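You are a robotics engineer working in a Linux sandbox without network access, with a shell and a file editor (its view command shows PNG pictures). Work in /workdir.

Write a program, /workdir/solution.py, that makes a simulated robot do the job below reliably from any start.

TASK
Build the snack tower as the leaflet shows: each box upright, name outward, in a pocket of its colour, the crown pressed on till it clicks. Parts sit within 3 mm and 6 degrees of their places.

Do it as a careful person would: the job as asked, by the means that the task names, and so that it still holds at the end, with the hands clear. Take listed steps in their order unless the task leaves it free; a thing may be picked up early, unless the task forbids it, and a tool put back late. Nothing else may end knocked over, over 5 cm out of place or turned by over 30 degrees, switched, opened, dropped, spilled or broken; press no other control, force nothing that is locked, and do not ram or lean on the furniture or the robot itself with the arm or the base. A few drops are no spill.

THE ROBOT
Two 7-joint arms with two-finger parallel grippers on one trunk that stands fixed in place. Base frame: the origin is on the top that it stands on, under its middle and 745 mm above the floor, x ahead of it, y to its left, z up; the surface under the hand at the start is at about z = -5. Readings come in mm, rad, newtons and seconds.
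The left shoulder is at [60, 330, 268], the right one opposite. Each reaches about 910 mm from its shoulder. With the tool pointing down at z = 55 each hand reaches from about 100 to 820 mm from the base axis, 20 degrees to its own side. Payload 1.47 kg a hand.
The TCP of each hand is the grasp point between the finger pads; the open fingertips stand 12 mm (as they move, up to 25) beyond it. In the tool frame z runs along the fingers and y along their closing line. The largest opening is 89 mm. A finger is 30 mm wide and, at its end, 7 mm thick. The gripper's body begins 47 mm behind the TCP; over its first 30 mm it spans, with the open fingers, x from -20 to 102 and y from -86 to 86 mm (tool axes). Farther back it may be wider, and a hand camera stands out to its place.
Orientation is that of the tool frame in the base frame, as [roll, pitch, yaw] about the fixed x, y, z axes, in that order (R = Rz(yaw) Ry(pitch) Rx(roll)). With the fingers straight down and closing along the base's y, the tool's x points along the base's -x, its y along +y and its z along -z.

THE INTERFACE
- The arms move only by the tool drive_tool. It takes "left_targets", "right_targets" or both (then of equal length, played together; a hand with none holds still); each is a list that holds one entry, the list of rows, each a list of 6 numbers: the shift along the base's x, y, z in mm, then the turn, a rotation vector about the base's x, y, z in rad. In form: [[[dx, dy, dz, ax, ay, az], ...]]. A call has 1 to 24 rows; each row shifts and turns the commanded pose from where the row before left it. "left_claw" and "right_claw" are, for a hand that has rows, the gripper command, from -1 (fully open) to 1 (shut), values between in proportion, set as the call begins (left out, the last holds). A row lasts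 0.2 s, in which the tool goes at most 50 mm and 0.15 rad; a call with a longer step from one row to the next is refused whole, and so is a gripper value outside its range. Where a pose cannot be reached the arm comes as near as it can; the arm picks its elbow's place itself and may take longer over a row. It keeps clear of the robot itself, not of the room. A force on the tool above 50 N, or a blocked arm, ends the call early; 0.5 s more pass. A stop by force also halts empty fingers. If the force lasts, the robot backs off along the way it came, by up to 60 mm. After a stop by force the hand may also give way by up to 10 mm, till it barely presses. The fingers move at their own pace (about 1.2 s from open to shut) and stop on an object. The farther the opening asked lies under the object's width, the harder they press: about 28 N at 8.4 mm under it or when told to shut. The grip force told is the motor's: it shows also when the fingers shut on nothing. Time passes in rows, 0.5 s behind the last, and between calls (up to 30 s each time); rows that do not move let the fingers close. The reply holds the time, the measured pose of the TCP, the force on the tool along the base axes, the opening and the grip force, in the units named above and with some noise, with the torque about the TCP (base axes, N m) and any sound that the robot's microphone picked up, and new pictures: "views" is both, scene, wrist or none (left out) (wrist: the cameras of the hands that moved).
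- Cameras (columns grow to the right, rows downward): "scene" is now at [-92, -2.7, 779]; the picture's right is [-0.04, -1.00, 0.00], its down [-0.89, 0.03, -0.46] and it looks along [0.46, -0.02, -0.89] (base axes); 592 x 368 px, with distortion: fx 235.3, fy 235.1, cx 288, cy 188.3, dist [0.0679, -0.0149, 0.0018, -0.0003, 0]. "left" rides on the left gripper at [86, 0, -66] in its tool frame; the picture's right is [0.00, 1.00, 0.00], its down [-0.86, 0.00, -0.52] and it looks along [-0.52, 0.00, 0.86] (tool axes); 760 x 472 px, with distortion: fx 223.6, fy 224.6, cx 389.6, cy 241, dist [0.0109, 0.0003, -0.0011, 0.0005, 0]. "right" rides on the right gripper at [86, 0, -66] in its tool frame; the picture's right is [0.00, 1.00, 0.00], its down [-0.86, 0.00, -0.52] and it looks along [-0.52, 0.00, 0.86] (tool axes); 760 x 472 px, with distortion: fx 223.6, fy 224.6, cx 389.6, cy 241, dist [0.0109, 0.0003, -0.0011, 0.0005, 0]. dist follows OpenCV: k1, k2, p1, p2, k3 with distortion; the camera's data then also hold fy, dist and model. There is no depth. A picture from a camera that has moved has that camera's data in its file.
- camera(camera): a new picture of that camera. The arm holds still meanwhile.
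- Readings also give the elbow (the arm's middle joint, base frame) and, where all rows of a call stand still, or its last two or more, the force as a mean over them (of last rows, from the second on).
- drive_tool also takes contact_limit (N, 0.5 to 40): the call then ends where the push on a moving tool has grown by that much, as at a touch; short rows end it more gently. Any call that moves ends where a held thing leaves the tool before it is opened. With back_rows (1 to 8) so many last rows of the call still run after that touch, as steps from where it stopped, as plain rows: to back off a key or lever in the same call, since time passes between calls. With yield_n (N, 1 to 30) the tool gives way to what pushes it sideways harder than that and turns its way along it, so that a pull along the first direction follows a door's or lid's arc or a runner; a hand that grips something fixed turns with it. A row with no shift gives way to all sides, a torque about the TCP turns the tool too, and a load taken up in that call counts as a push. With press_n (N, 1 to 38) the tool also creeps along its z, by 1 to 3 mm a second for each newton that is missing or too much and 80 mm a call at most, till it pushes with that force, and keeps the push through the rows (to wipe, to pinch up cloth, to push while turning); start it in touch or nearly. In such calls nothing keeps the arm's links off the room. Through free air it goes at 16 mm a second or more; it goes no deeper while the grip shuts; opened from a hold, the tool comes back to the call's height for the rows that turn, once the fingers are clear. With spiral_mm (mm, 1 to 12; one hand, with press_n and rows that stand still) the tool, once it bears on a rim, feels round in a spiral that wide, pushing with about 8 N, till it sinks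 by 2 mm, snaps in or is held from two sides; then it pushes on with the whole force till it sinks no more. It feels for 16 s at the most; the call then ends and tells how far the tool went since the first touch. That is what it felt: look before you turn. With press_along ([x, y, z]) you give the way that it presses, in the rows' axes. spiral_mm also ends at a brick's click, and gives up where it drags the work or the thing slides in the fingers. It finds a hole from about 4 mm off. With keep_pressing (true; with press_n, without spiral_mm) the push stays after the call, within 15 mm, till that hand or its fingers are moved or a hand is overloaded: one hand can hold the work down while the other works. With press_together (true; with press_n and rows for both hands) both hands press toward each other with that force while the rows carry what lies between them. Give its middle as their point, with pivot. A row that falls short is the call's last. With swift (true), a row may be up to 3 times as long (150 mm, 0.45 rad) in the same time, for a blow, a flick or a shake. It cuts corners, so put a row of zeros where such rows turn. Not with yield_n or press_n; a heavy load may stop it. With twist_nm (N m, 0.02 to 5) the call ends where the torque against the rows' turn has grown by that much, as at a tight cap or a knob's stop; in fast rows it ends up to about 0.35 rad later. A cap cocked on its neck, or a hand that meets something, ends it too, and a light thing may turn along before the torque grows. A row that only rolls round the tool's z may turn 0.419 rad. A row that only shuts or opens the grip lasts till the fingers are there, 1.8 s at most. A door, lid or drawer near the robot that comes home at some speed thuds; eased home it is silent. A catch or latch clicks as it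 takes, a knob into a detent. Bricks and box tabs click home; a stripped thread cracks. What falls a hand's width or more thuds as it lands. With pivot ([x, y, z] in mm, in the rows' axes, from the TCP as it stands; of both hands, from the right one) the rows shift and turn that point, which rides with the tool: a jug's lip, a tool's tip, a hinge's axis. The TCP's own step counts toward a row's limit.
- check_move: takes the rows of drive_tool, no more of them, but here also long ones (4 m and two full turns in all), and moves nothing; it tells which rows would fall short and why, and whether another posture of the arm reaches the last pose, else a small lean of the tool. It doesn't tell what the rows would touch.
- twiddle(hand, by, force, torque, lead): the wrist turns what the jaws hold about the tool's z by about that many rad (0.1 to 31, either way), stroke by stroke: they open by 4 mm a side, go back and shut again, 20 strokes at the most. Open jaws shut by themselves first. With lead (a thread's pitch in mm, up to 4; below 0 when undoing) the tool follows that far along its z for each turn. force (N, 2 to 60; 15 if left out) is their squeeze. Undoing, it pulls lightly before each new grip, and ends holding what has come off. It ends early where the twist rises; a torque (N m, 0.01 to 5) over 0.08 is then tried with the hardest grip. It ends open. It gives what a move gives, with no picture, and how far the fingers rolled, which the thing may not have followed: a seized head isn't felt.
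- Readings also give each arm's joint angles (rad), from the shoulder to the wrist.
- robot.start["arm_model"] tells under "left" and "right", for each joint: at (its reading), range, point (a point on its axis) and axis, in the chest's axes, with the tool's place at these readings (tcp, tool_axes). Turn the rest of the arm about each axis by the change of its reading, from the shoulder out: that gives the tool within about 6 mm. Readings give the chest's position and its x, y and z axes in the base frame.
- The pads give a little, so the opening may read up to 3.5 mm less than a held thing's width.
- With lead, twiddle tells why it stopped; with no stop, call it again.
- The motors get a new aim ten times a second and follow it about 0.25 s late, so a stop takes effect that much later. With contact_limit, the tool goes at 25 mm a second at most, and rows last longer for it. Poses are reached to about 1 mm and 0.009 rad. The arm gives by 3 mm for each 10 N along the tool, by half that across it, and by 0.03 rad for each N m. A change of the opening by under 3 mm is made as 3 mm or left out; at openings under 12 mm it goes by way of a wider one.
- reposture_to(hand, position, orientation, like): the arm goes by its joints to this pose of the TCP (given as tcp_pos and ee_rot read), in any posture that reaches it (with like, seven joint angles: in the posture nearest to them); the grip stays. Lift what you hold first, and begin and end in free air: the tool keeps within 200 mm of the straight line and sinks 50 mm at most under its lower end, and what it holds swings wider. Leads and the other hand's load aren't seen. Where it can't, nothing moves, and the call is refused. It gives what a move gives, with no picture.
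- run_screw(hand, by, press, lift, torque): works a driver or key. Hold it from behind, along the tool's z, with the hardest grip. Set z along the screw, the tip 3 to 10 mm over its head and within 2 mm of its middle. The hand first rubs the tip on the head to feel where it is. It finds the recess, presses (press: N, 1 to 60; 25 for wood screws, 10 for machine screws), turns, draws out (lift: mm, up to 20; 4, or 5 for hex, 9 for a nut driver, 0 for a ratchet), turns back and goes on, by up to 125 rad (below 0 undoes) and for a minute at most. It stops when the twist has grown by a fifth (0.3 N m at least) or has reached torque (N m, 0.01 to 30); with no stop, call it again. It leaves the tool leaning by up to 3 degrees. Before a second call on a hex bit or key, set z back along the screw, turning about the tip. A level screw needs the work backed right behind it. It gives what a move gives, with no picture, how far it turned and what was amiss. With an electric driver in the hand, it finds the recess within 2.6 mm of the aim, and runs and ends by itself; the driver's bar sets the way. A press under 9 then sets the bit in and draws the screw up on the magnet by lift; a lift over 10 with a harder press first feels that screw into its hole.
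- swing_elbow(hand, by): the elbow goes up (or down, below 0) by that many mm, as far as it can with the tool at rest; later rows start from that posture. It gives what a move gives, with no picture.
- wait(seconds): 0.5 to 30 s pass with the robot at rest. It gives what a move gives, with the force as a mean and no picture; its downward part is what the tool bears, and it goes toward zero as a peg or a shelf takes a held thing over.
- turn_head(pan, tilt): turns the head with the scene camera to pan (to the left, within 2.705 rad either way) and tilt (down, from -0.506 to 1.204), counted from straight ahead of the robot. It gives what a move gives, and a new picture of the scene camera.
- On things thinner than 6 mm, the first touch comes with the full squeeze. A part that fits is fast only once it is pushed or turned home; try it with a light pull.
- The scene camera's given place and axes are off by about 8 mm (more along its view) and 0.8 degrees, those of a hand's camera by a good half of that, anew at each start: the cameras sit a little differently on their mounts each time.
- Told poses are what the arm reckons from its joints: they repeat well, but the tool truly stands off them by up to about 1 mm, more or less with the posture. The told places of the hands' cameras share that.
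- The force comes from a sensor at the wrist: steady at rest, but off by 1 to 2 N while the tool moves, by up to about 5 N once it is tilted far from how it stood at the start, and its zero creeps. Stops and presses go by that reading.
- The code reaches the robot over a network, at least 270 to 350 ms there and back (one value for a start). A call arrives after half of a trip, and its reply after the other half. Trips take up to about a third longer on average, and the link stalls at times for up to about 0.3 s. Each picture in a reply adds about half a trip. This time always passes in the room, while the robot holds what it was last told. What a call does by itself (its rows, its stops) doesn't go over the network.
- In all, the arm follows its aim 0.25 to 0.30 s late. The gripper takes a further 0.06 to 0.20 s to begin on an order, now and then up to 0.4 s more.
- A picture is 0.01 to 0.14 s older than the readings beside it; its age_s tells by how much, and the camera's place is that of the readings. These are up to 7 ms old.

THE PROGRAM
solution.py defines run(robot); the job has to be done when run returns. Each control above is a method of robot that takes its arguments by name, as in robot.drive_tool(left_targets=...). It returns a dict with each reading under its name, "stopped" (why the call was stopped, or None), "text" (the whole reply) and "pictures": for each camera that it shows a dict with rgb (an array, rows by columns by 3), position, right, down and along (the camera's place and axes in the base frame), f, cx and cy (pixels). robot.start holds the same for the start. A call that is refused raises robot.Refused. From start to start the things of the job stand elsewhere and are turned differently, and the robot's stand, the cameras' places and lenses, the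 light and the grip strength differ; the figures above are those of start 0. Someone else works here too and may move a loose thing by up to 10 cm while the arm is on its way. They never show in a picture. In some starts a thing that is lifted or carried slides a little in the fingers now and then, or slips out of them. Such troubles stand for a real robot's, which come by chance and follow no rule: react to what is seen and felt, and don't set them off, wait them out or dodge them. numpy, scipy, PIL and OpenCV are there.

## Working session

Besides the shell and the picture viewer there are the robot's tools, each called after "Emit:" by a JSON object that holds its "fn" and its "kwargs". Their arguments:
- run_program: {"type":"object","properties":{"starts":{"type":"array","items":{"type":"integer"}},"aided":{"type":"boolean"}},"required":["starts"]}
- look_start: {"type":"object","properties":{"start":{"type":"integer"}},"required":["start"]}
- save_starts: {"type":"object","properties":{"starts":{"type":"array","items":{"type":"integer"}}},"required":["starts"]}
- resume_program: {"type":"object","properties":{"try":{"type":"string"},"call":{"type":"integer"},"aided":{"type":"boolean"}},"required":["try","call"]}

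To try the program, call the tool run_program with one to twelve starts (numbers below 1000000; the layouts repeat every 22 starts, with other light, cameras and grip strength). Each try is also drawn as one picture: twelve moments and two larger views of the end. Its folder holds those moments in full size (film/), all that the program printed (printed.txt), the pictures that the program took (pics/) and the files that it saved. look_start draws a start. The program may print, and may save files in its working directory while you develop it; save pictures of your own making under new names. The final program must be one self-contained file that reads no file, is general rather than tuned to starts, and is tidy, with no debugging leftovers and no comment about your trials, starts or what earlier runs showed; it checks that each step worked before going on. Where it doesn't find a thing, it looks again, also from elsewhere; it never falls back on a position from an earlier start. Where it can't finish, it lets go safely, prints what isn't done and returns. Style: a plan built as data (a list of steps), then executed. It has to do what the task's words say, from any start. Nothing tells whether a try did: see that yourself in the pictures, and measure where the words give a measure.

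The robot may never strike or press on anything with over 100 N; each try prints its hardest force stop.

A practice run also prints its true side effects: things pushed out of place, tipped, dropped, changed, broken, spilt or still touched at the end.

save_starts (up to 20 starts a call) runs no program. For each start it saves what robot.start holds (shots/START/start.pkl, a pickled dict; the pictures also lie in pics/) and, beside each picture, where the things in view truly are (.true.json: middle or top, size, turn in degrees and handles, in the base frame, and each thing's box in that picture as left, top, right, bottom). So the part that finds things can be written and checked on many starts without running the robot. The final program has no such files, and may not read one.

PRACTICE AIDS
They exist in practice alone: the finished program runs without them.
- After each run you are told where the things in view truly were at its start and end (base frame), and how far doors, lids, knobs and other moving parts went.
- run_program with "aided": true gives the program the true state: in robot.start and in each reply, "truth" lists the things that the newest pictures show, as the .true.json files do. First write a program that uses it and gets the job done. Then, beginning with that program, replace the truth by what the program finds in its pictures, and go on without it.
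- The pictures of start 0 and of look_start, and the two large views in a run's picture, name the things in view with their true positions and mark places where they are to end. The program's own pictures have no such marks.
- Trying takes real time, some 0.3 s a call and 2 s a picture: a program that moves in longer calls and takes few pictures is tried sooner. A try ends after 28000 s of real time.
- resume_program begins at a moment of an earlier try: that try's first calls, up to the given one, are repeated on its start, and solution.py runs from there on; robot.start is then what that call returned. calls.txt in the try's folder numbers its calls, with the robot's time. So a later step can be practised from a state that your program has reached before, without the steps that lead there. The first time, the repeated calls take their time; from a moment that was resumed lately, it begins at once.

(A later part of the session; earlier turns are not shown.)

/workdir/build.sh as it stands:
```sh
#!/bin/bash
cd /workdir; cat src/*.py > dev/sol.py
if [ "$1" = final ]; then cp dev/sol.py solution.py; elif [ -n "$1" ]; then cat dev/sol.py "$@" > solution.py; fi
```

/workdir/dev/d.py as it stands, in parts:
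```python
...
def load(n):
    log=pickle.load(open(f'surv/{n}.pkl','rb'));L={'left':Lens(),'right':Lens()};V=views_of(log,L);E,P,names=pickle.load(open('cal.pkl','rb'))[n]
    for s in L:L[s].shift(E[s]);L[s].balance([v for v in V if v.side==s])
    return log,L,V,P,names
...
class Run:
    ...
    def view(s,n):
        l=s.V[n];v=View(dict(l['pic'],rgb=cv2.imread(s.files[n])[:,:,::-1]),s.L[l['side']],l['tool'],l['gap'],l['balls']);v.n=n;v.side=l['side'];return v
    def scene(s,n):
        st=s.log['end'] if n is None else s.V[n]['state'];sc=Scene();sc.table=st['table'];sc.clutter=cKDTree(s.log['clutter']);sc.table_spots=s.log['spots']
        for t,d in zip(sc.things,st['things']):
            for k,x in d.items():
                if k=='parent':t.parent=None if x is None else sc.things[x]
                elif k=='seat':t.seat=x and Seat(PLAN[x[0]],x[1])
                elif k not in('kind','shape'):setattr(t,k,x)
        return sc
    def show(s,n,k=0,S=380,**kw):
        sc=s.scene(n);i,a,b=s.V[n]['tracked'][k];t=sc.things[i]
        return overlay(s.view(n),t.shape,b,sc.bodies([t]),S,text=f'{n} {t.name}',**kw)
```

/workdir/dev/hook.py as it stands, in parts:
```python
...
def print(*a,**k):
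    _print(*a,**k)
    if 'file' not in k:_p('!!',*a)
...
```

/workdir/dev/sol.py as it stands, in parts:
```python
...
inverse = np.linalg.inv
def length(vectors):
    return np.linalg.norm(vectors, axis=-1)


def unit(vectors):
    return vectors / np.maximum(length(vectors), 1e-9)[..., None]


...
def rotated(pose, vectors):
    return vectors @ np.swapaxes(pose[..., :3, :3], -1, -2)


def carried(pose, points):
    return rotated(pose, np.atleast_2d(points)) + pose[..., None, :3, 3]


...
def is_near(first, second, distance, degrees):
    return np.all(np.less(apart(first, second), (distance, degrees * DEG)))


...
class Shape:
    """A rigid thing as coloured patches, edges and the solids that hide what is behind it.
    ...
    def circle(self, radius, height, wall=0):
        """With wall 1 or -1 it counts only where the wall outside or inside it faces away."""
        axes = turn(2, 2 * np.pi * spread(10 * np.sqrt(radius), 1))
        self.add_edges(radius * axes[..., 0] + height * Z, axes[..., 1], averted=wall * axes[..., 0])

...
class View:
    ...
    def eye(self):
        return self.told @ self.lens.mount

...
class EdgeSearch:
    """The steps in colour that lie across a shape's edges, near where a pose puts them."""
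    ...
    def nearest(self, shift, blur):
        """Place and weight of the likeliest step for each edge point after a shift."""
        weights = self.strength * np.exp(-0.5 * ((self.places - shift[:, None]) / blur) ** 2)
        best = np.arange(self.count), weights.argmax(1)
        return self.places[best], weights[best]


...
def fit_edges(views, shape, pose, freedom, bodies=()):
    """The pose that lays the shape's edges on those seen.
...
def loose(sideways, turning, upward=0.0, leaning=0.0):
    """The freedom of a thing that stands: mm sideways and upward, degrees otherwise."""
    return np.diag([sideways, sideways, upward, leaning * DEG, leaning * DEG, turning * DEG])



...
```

```bash
cd /workdir/runs && grep -n -B3 "otherwise" 018_start11/trace.txt | cut -c1-170 | head -30; grep -h "slipped\|left the tool" */trace.txt */printed.txt | cut -c1-200
```

```text
302-!! centre small hoop: a green box is out of its seat
303-MOVE call 475 t1069 small hoop right RELAY c8 w40 g0 lean 0/0 [338.5  -6.8 111.4] [ 368.  -226.    -2.2]
304-   track small hoop [128] OK m1.15 q0.14 s1.06 w328 n61 [   2.3   -0.1   -0.    -0.4    0.1 -114.1]
305:!! centre small hoop: the small hoop stands otherwise than it did
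--
308-!! centre small hoop: a part is no longer where it was
309-MOVE call 492 t1108 small hoop right RELAY c5 w40 g0 lean 0/0 [337.2  -7.8 113.5] [ 368.  -226.    -2.2]
310-   track small hoop [133] OK m0.94 q0.03 s0.92 w304 n66 [   1.    -0.4   -0.    -0.4   -0.3 -175.5]
311:!! centre small hoop: the small hoop stands otherwise than it did
312-MOVE call 497 t1119 small hoop right RELAY c3 w40 g0 lean 0/0 [336.4  -8.4 113.5] [ 368.  -226.    -2.2]
313-   track small hoop [134] OK m1.08 q0.06 s1.04 w258 n67 [ -0.3  -0.7   0.   -0.    0.  -24. ]
314:!! centre small hoop: the small hoop stands otherwise than it did
315-MOVE call 502 t1129 small hoop right RELAY c1 w40 g0 lean 0/0 [335.9  -7.8 113.5] [ 368.  -226.    -2.2]
316-   track small hoop [135] OK m0.95 q-0.12 s1.03 w360 n68 [  0.1   0.4   0.   -0.    0.  -13.5]
317:!! centre small hoop: the small hoop stands otherwise than it did
318-MOVE call 507 t1136 small hoop right RELAY c2 w40 g0 lean 0/0 [336.3  -8.  113.5] [ 368.  -226.    -2.2]
319-   track small hoop [136] OK m0.89 q-0.30 s1.07 w305 n66 [-0.3  0.3  0.   0.   0.   6. ]
320:!! centre small hoop: the small hoop stands otherwise than it did
321-MOVE call 512 t1142 small hoop right RELAY c1 w40 g0 lean 0/0 [336.3  -8.4 113.5] [ 368.  -226.    -2.2]
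322-   track small hoop [137] OK m1.03 q-0.09 s1.09 w352 n66 [ 0.1 -0.  -0.  -0.   0.  -9. ]
323:!! centre small hoop: the small hoop stands otherwise than it did
324-MOVE call 517 t1148 small hoop right RELAY c2 w40 g0 lean 0/0 [336.3  -8.3 113.5] [ 368.  -226.    -2.2]
325-   track small hoop [138] OK m0.90 q-0.20 s1.02 w373 n67 [ 1.4 -0.5 -0.   0.   0.   4.5]
326-   track small hoop [139] OK m0.71 q-0.76 s1.17 w493 n26 [  1.    0.9  -0.    0.2  -0.  118. ]
327:!! centre small hoop: the small hoop stands otherwise than it did
--
331-MOVE call 536 t1181 small hoop right RELAY c7 w40 g0 lean 0/0 [337.7  -7.  113.2] [ 368.  -226.    -2.2]
332-   track small hoop [144] OK m1.15 q0.26 s1.00 w256 n63 [ 2.1 -0.4 -0.   0.   0.   0. ]
333-   track small hoop [145] OK m0.84 q-0.17 s0.94 w178 n25 [-1.3 -2.1 -0.  -0.1  0.  45. ]
334:!! centre small hoop: the small hoop stands otherwise than it did
   call 146 reposture_to stopped (left hand): the held thing left the tool; the commanded pose is now the measured one thud
!! fit yellow box: the yellow box slipped out of the hand
   call 264 drive_tool stopped in row 5 (right hand): the held thing left the tool; the commanded pose is now the measured one None
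!! fit green box: the green box slipped out of the hand
   call 412 drive_tool stopped in row 6 (left hand): the held thing left the tool; the commanded pose is now the measured one None
!! inspect tier: the large hoop slipped out of the hand
   call 467 reposture_to stopped (right hand): the held thing left the tool; the commanded pose is now the measured one None
!! fit purple box: the large hoop slipped out of the hand
   call 1093 drive_tool stopped in row 6 (right hand): the held thing left the tool; the commanded pose is now the measured one None
!! fit purple box: the large hoop slipped out of the hand
STOP stopped in row 7 (left hand): the held thing left the tool; the commanded pose is now the measured one
## press36 310.2 [294.2, 7.4, 143.8] [-0.4, 1.1, 2.3] 30.4 5.0 ['stopped in row 7 (left hand): the held thing left the tool; the commanded pose is now the measured one'] []
fit yellow box: the yellow box slipped out of the hand
fit green box: the green box slipped out of the hand
inspect tier: the large hoop slipped out of the hand
fit purple box: the large hoop slipped out of the hand
fit purple box: the large hoop slipped out of the hand
```

```bash
cd /workdir/runs && sed -n '/STEP.*fit small hoop/,+42p' 018_start11/trace.txt | cut -c1-190; cd ../dev; cat mont.py; cat > t20.py <<'E'
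from d import *
R=Run('018_start11')
ims=[]
for n in range(len(R.V)):
    for k,(i,a,b) in enumerate(R.V[n].get('tracked',[])):
        if i==3 and n<130:ims.append(R.show(n,k,S=400));print(n,R.V[n]['by'])
ims=ims[:12]
while len(ims)%4:ims.append(0*ims[0])
cv2.imwrite('/tmp/a.png',np.vstack([np.hstack(ims[i:i+4]) for i in range(0,len(ims),4)]))
E
cd .. && ./build.sh && cd dev && OMP_NUM_THREADS=1 python3 t20.py
```

```text
STEP call 448 t1009 fit small hoop
MOVE call 448 t1009 small hoop right 0 c3 w40 g0 lean 0/0 [ 536.8 -296.2   -2.1] [334.   -9.2 109.6]
   track small hoop [120] OK m1.29 q0.45 s1.02 w2459 n147 [-0.7  0.9  0.   0.   0.  -0. ]
   track small hoop [121] OK m1.16 q0.78 s0.69 w6483 n129 [-0.2 -0.9  0.  -0.  -0.  -1.5]
   feel (5,) False [-0.3  0.6 -0.1 -0.1 -0.3  0.1] [-0.7  0.3 -0.5]
   held gap 36.4 F 13.4 [0. 0. 0. 0. 0. 0.]
   track small hoop [122] OK m1.27 q1.13 s0.59 w10073 n115 [-0.4  1.5  3.  -0.1 -2.1  1.2]
   track tier [122] OK m1.70 q1.07 s1.05 w438 n158 [ 0.1 -0.2  0.3  0.   0.  -0.1] off [-0.9  0.3 -0.4 -0.1  0.1  0.4]
   feel (5,) False [ 0.1  0.4 -0.2  0.1  0.1 -0.2] [-0.4  0.6 -0.3]
   track small hoop [123] OK m1.12 q0.98 s0.54 w10029 n116 [-0.3 -0.1  0.5 -0.1 -0.5 -0.1]
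   track tier [123] OK m1.18 q0.17 s1.08 w1475 n137 [ 0.2  0.  -0.2 -0.   0.   0.2] off [-0.9  0.4 -0.2 -0.1  0.1  0.3]
   feel (2, 4) True [ 0.1  0.5  2.5 -0.1 -0.1 -0.1] [-0.8  0.1  1.3]
   track tier [124] OK m1.34 q0.53 s1.02 w530 n156 [-0.  -0.   0.4 -0.   0.   0. ] off [-0.9  0.4 -0.6 -0.1  0.1  0.2]
   track small hoop [124] OK m0.88 q-0.40 s1.12 w410 n40 [ 4.7 -1.2  0.2  0.4 -0.  -9.7]
STEP call 468 t1049 centre small hoop
   track base [125, 126, 127] OK m1.55 q1.26 s0.79 w1762 n143 [ 0.1  0.2  0.5 -0.  -0.  -0.6]
   track drum [125, 126, 127] OK m0.00 q0.00 s0.00 w0 n0 [0. 0. 0. 0. 0. 0.] off [ 0.2 -0.2  0.1 -0.1  0.1 -1.1]
   track yellow box [125, 126, 127] OK m1.32 q0.29 s1.15 w344 n90 [-0.1  0.7 -0.2  0.1 -0.3 -0.4] off [-0.8 -0.6  0.3  0.3 -0.1  0.3]
   track yellow box [125, 126, 127] OK m1.63 q0.81 s1.14 w143 n116 [-0.8  0.2 -0.4 -0.3 -0.  -0.7] off [-0.8  0.9 -0.2  0.4  0.  -0.4]
   track yellow box [125, 126, 127] OK m1.40 q0.40 s1.16 w274 n79 [ 0.2 -0.6  0.2  0.1 -0.3  2.1] off [-0.8 -2.3 -0.3 -0.7 -0.1 -1.6]
   track yellow box [125, 126, 127] OK m1.53 q0.70 s1.11 w176 n126 [-0.2 -0.5 -0.1 -0.3 -0.1 -0.9] off [ 0.3 -0.4  0.2 -0.3 -0.6  0.6]
   track green box [125, 126, 127] OK m1.55 q0.61 s1.18 w657 n90 [ 0.  -0.7 -0.8 -0.1 -0.2  0.3] off [-1.4 -0.6  0.8 -0.1 -0.  -0.4]
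   track green box [125, 126, 127] OK m1.44 q0.67 s1.03 w694 n113 [ 1.5 -1.4 -0.5  1.   0.3  0.3] off [-0.9 -2.1  0.3 -0.   0.4  0.2]
   track green box [125, 126, 127] OK m1.50 q0.55 s1.17 w655 n81 [  0.7  -2.1  -1.3   2.   -0.5 178.4] off [ -0.7   1.9   1.1  -0.6  -0.7 179.5]
   track green box [125, 126, 127] OK m1.47 q0.58 s1.12 w838 n108 [-0.2 -0.2  0.1  0.9 -0.3  1.6] off [ 0.5 -2.   0.3 -1.4 -0.6 -1.5]
   track large hoop [125, 126, 127] OK m1.38 q0.81 s0.89 w1339 n179 [-2.2 -0.6 -1.6  0.3 -0.1  0.1] off [-1.  -0.1  2.5 -0.8 -1.  -0.1]
   track tier [125, 126, 127] OK m1.38 q0.47 s1.10 w1048 n391 [-0.4 -0.2 -0.8 -0.  -0.2  0.2] off [-0.6  0.1  0.2 -0.1 -0.1  0. ]
   track purple box [125, 126, 127] OK m1.87 q1.23 s1.14 w570 n252 [ 0.4  0.8  0.3 -0.   0.   0.6] off [ 0.7  0.4 -1.2 -0.2 -0.3 -0.5]
   track purple box [125, 126, 127] OK m1.72 q0.99 s1.12 w709 n261 [-0.5  0.5  0.2 -0.4 -0.3  0.5] off [-0.6 -1.4 -1.2 -0.8  0.3 -0.9]
   track purple box [125, 126, 127] OK m1.81 q1.17 s1.11 w864 n246 [ 0.1  0.2  0.1 -0.2 -0.3  1. ] off [-0.3  0.7 -1.1  0.1 -0.  -0.5]
   track purple box [125, 126, 127] OK m1.83 q1.17 s1.13 w1053 n261 [ 0.3  0.5 -0.1 -0.1  0.5 -0.4] off [-0.8 -0.  -1.1 -0.1  0.5 -0.1]
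   track small hoop [125, 126, 127] OK m0.97 q0.05 s0.93 w704 n224 [ 0.3  0.  -2.1 -0.3  0.1 10.5] off [-1.6  4.8  2.1  0.3 -0.2 -0.9]
!! centre small hoop: a green box is out of its seat
MOVE call 475 t1069 small hoop right RELAY c8 w40 g0 lean 0/0 [338.5  -6.8 111.4] [ 368.  -226.    -2.2]
   track small hoop [128] OK m1.15 q0.14 s1.06 w328 n61 [   2.3   -0.1   -0.    -0.4    0.1 -114.1]
!! centre small hoop: the small hoop stands otherwise than it did
MOVE call 480 t1079 small hoop right RELAY c2 w40 g0 lean 0/0 [336.4  -7.3 111.4] [ 368.  -226.    -2.2]
   track small hoop [129] LOST m0.74 q-0.54 s1.07 w479 n64 [ 0.7 -1.   0.  -0.   0.   0.1]
!! centre small hoop: a part is no longer where it was
MOVE call 492 t1108 small hoop right RELAY c5 w40 g0 lean 0/0 [337.2  -7.8 113.5] [ 368.  -226.    -2.2]
   track small hoop [133] OK m0.94 q0.03 s0.92 w304 n66 [   1.    -0.4   -0.    -0.4   -0.3 -175.5]
!! centre small hoop: the small hoop stands otherwise than it did
MOVE call 497 t1119 small hoop right RELAY c3 w40 g0 lean 0/0 [336.4  -8.4 113.5] [ 368.  -226.    -2.2]
import sys,cv2,numpy as np
def mont(files,out,cols=2,scale=1.0,flip=True,crop=None):
    ims=[]
    for f in files:
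        im=cv2.imread(f) if isinstance(f,str) else f
        if crop: im=im[crop[1]:crop[3],crop[0]:crop[2]]
        if flip: im=im[::-1,::-1]
        im=cv2.resize(im,None,fx=scale,fy=scale,interpolation=cv2.INTER_CUBIC if scale>1 else cv2.INTER_AREA)
        if isinstance(f,str): cv2.putText(im,f.split('/')[-1][:-4],(3,14),0,0.5,(0,0,255),1)
        ims.append(im)
    h=max(i.shape[0] for i in ims);w=max(i.shape[1] for i in ims)
    ims=[cv2.copyMakeBorder(i,0,h-i.shape[0],0,w-i.shape[1],cv2.BORDER_CONSTANT) for i in ims]
    while len(ims)%cols: ims.append(ims[0]*0)
    cv2.imwrite(out,np.vstack([np.hstack(ims[i:i+cols]) for i in range(0,len(ims),cols)]))
15 survey_views
21 view_from
120 approach
121 approach
122 sight
123 sight
124 let_go
127 view_from
128 approach
129 approach
```

View /tmp/a.png

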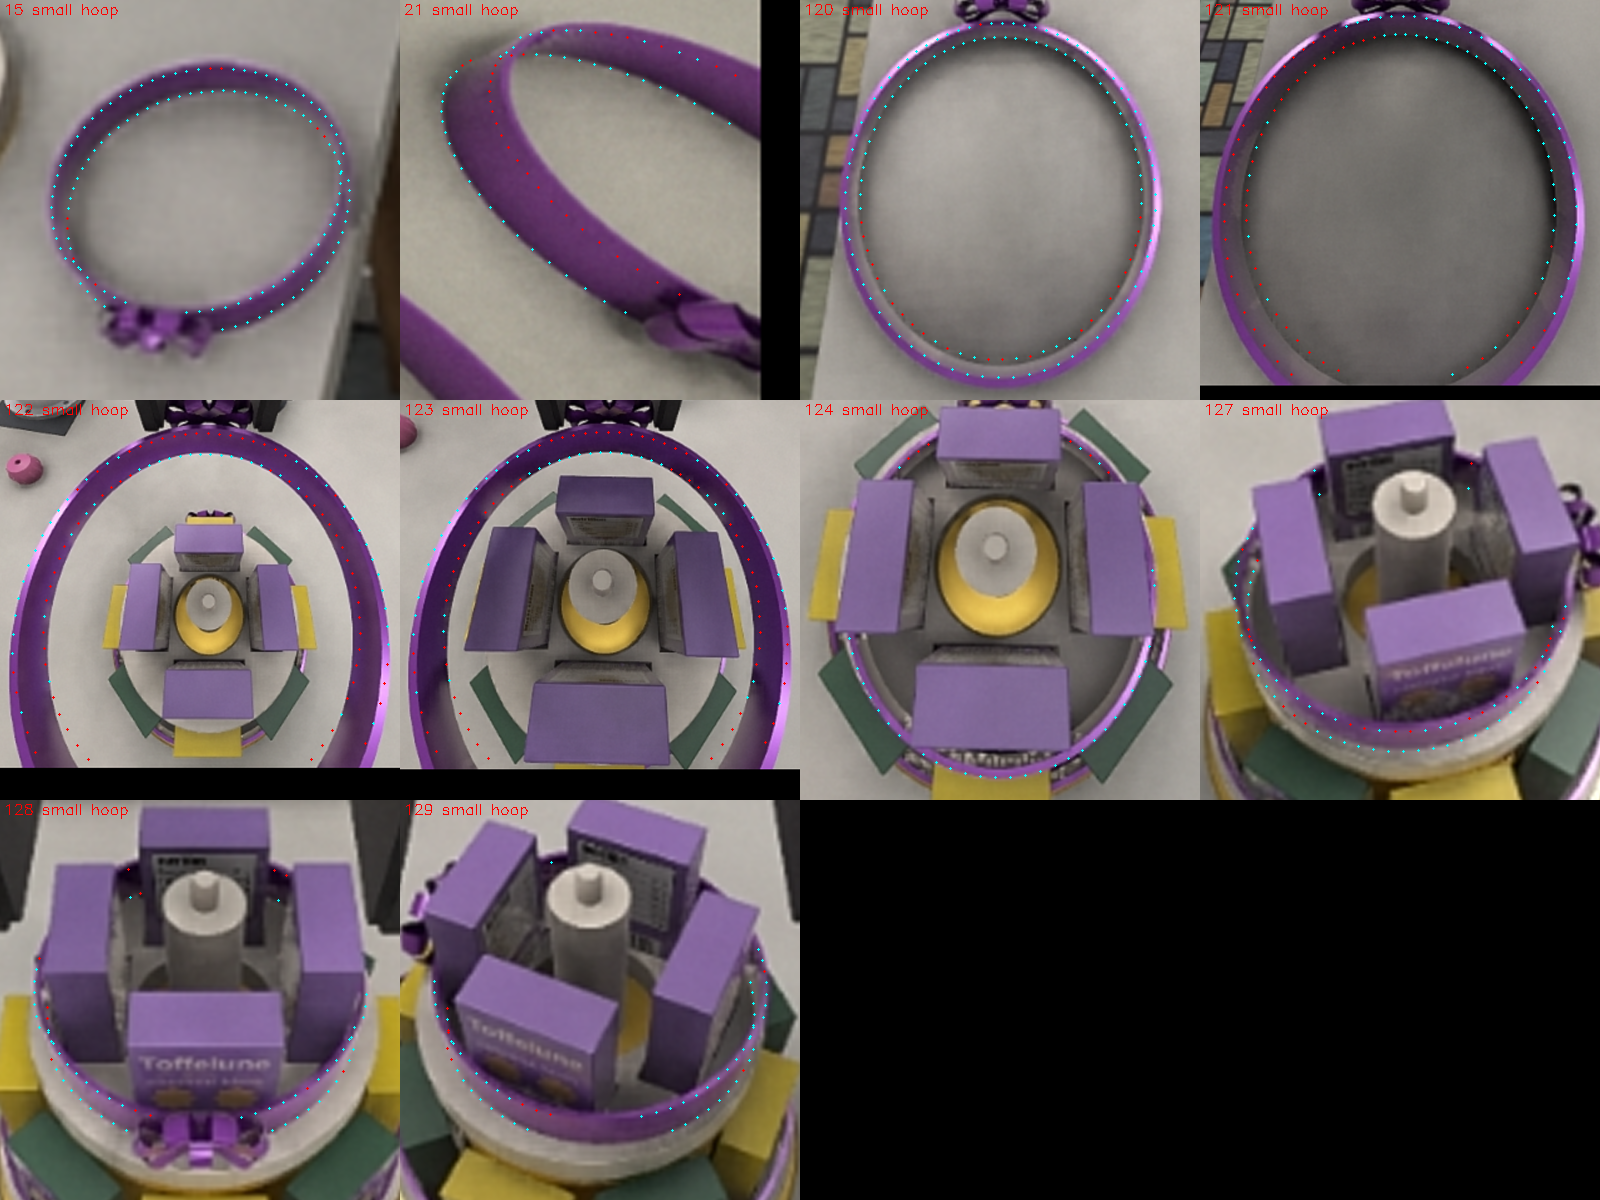

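```bash
cd /workdir/dev; cat > t21.py <<'E'
from d import *
def hs(radius,inner,top,foot=0):
    s=Shape()
    for ring in ((radius, top, 1), (inner, top, -1), (radius, foot, -1), (inner, foot, 1)):s.circle(*ring)
    s.rounds.append(((radius+inner)/2,2,top-.5,True));return s
for name in ('018_start11','018_start1','018_start3','018_start6','018_start15'):
  R=Run(name)
  for i,(r0,t0) in ((3,(55.2,13)),(2,(84.2,17))):
    ns=[n for n in range(len(R.V)) for (j,a,b) in R.V[n].get('tracked',[]) if j==i and R.V[n]['by']=='approach'][:2]
    sc=R.scene(22);t=sc.things[i];V=[R.view(n) for n in list(range(0,22))]
    V=[v for v in V if length(v.eye[:3,3]-t.pose[:3,3])<520]
    if ns and is_near(R.V[ns[-1]]['tracked'][0][2],t.pose,4,10):V+=[R.view(n) for n in ns]
    bodies=sc.bodies([t])+[(Shape(),t.pose,0)];bodies[-1][0].blocks=t.shape.blocks
    p=np.array([r0,r0-2,t0+2,0]);pose=t.pose
    for it in range(6):
        s=hs(*p);f=fit_edges(V,s,pose,loose(1,0),bodies);pose=f.pose
        A=[];b=[];W=[]
        for v in V:
            e=EdgeSearch(v,s,pose,3,bodies)
            if not e.count:continue
            pl,w=e.nearest(np.zeros(e.count),2 if it<3 else 1);L=carried(inverse(pose),e.points);rad=rotated(pose,unit(L*(1,1,0)))
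            outer=abs(length(L[:,:2])-p[0])<.01;top=L[:,2]>5;dr=(e.slopes*rad).sum(1);dz=e.slopes[:,2]
            A.append(np.c_[dr*outer,dr*~outer,dz*top,dz*~top,e.slopes[:,:2]]);b.append(pl);W.append(w)
        A,b,W=map(np.concatenate,(A,b,W));x=np.linalg.solve((A.T*W)@A+.1*np.eye(6),(A.T*W)@b);p+=x[:4]
    print(name,t.name,len(V),p,f.support)
E
OMP_NUM_THREADS=1 python3 t21.py; grep -l "small ribbon" ../shots/*/pics/*.true.json | head -3; python3 - <<'E'
import json,glob
for f in glob.glob('/workdir/shots/*/pics/*.true.json'):
    j=json.load(open(f))
    L=j if isinstance(j,list) else j.get('things',j)
    for t in L:
        if 'small ribbon' in str(t):print(t);break
    else: continue
    for t in L:
        if 'large ribbon' in str(t):print(t)
    break
E
```

```text
018_start11 small hoop 13 [54.63 54.05 18.29 -0.04] 0.7569745970995485
018_start11 large hoop 15 [84.18 82.04 17.95  0.96] 0.8421752137639694
018_start1 small hoop 9 [55.82 53.6  17.69  0.43] 0.8530757157972486
018_start1 large hoop 10 [84.   81.74 17.84  0.52] 0.833965435663279
018_start3 small hoop 13 [54.97 55.3  18.35 -0.82] 0.7750803089531548
018_start3 large hoop 14 [84.28 82.07 18.78  1.73] 0.7645421889746757
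018_start6 small hoop 12 [55.62 53.48 17.6   0.16] 0.8979544764256753
018_start6 large hoop 14 [84.13 81.99 17.68  0.42] 0.8742476279300015
018_start15 small hoop 10 [55.58 53.71 17.92  0.34] 0.8537184730908581
018_start15 large hoop 14 [84.28 81.9  17.3   0.01] 0.8369135208914468
../shots/20/pics/000_left.true.json
../shots/20/pics/000_right.true.json
../shots/20/pics/000_scene.true.json
{'name': 'small ribbon hoop', 'centre': [526.0, -707.0, 6.0], 'size': [112.0, 125.0, 29.0], 'yaw': -78.0, 'tilt': 0, 'foot_top_z': [-8.0, 21.0], 'box': [275, 126, 296, 138]}
{'name': 'large ribbon hoop', 'centre': [314.0, -610.0, 11.0], 'size': [170.0, 182.0, 38.0], 'yaw': -82.0, 'tilt': 0, 'foot_top_z': [-8.0, 30.0]}
```

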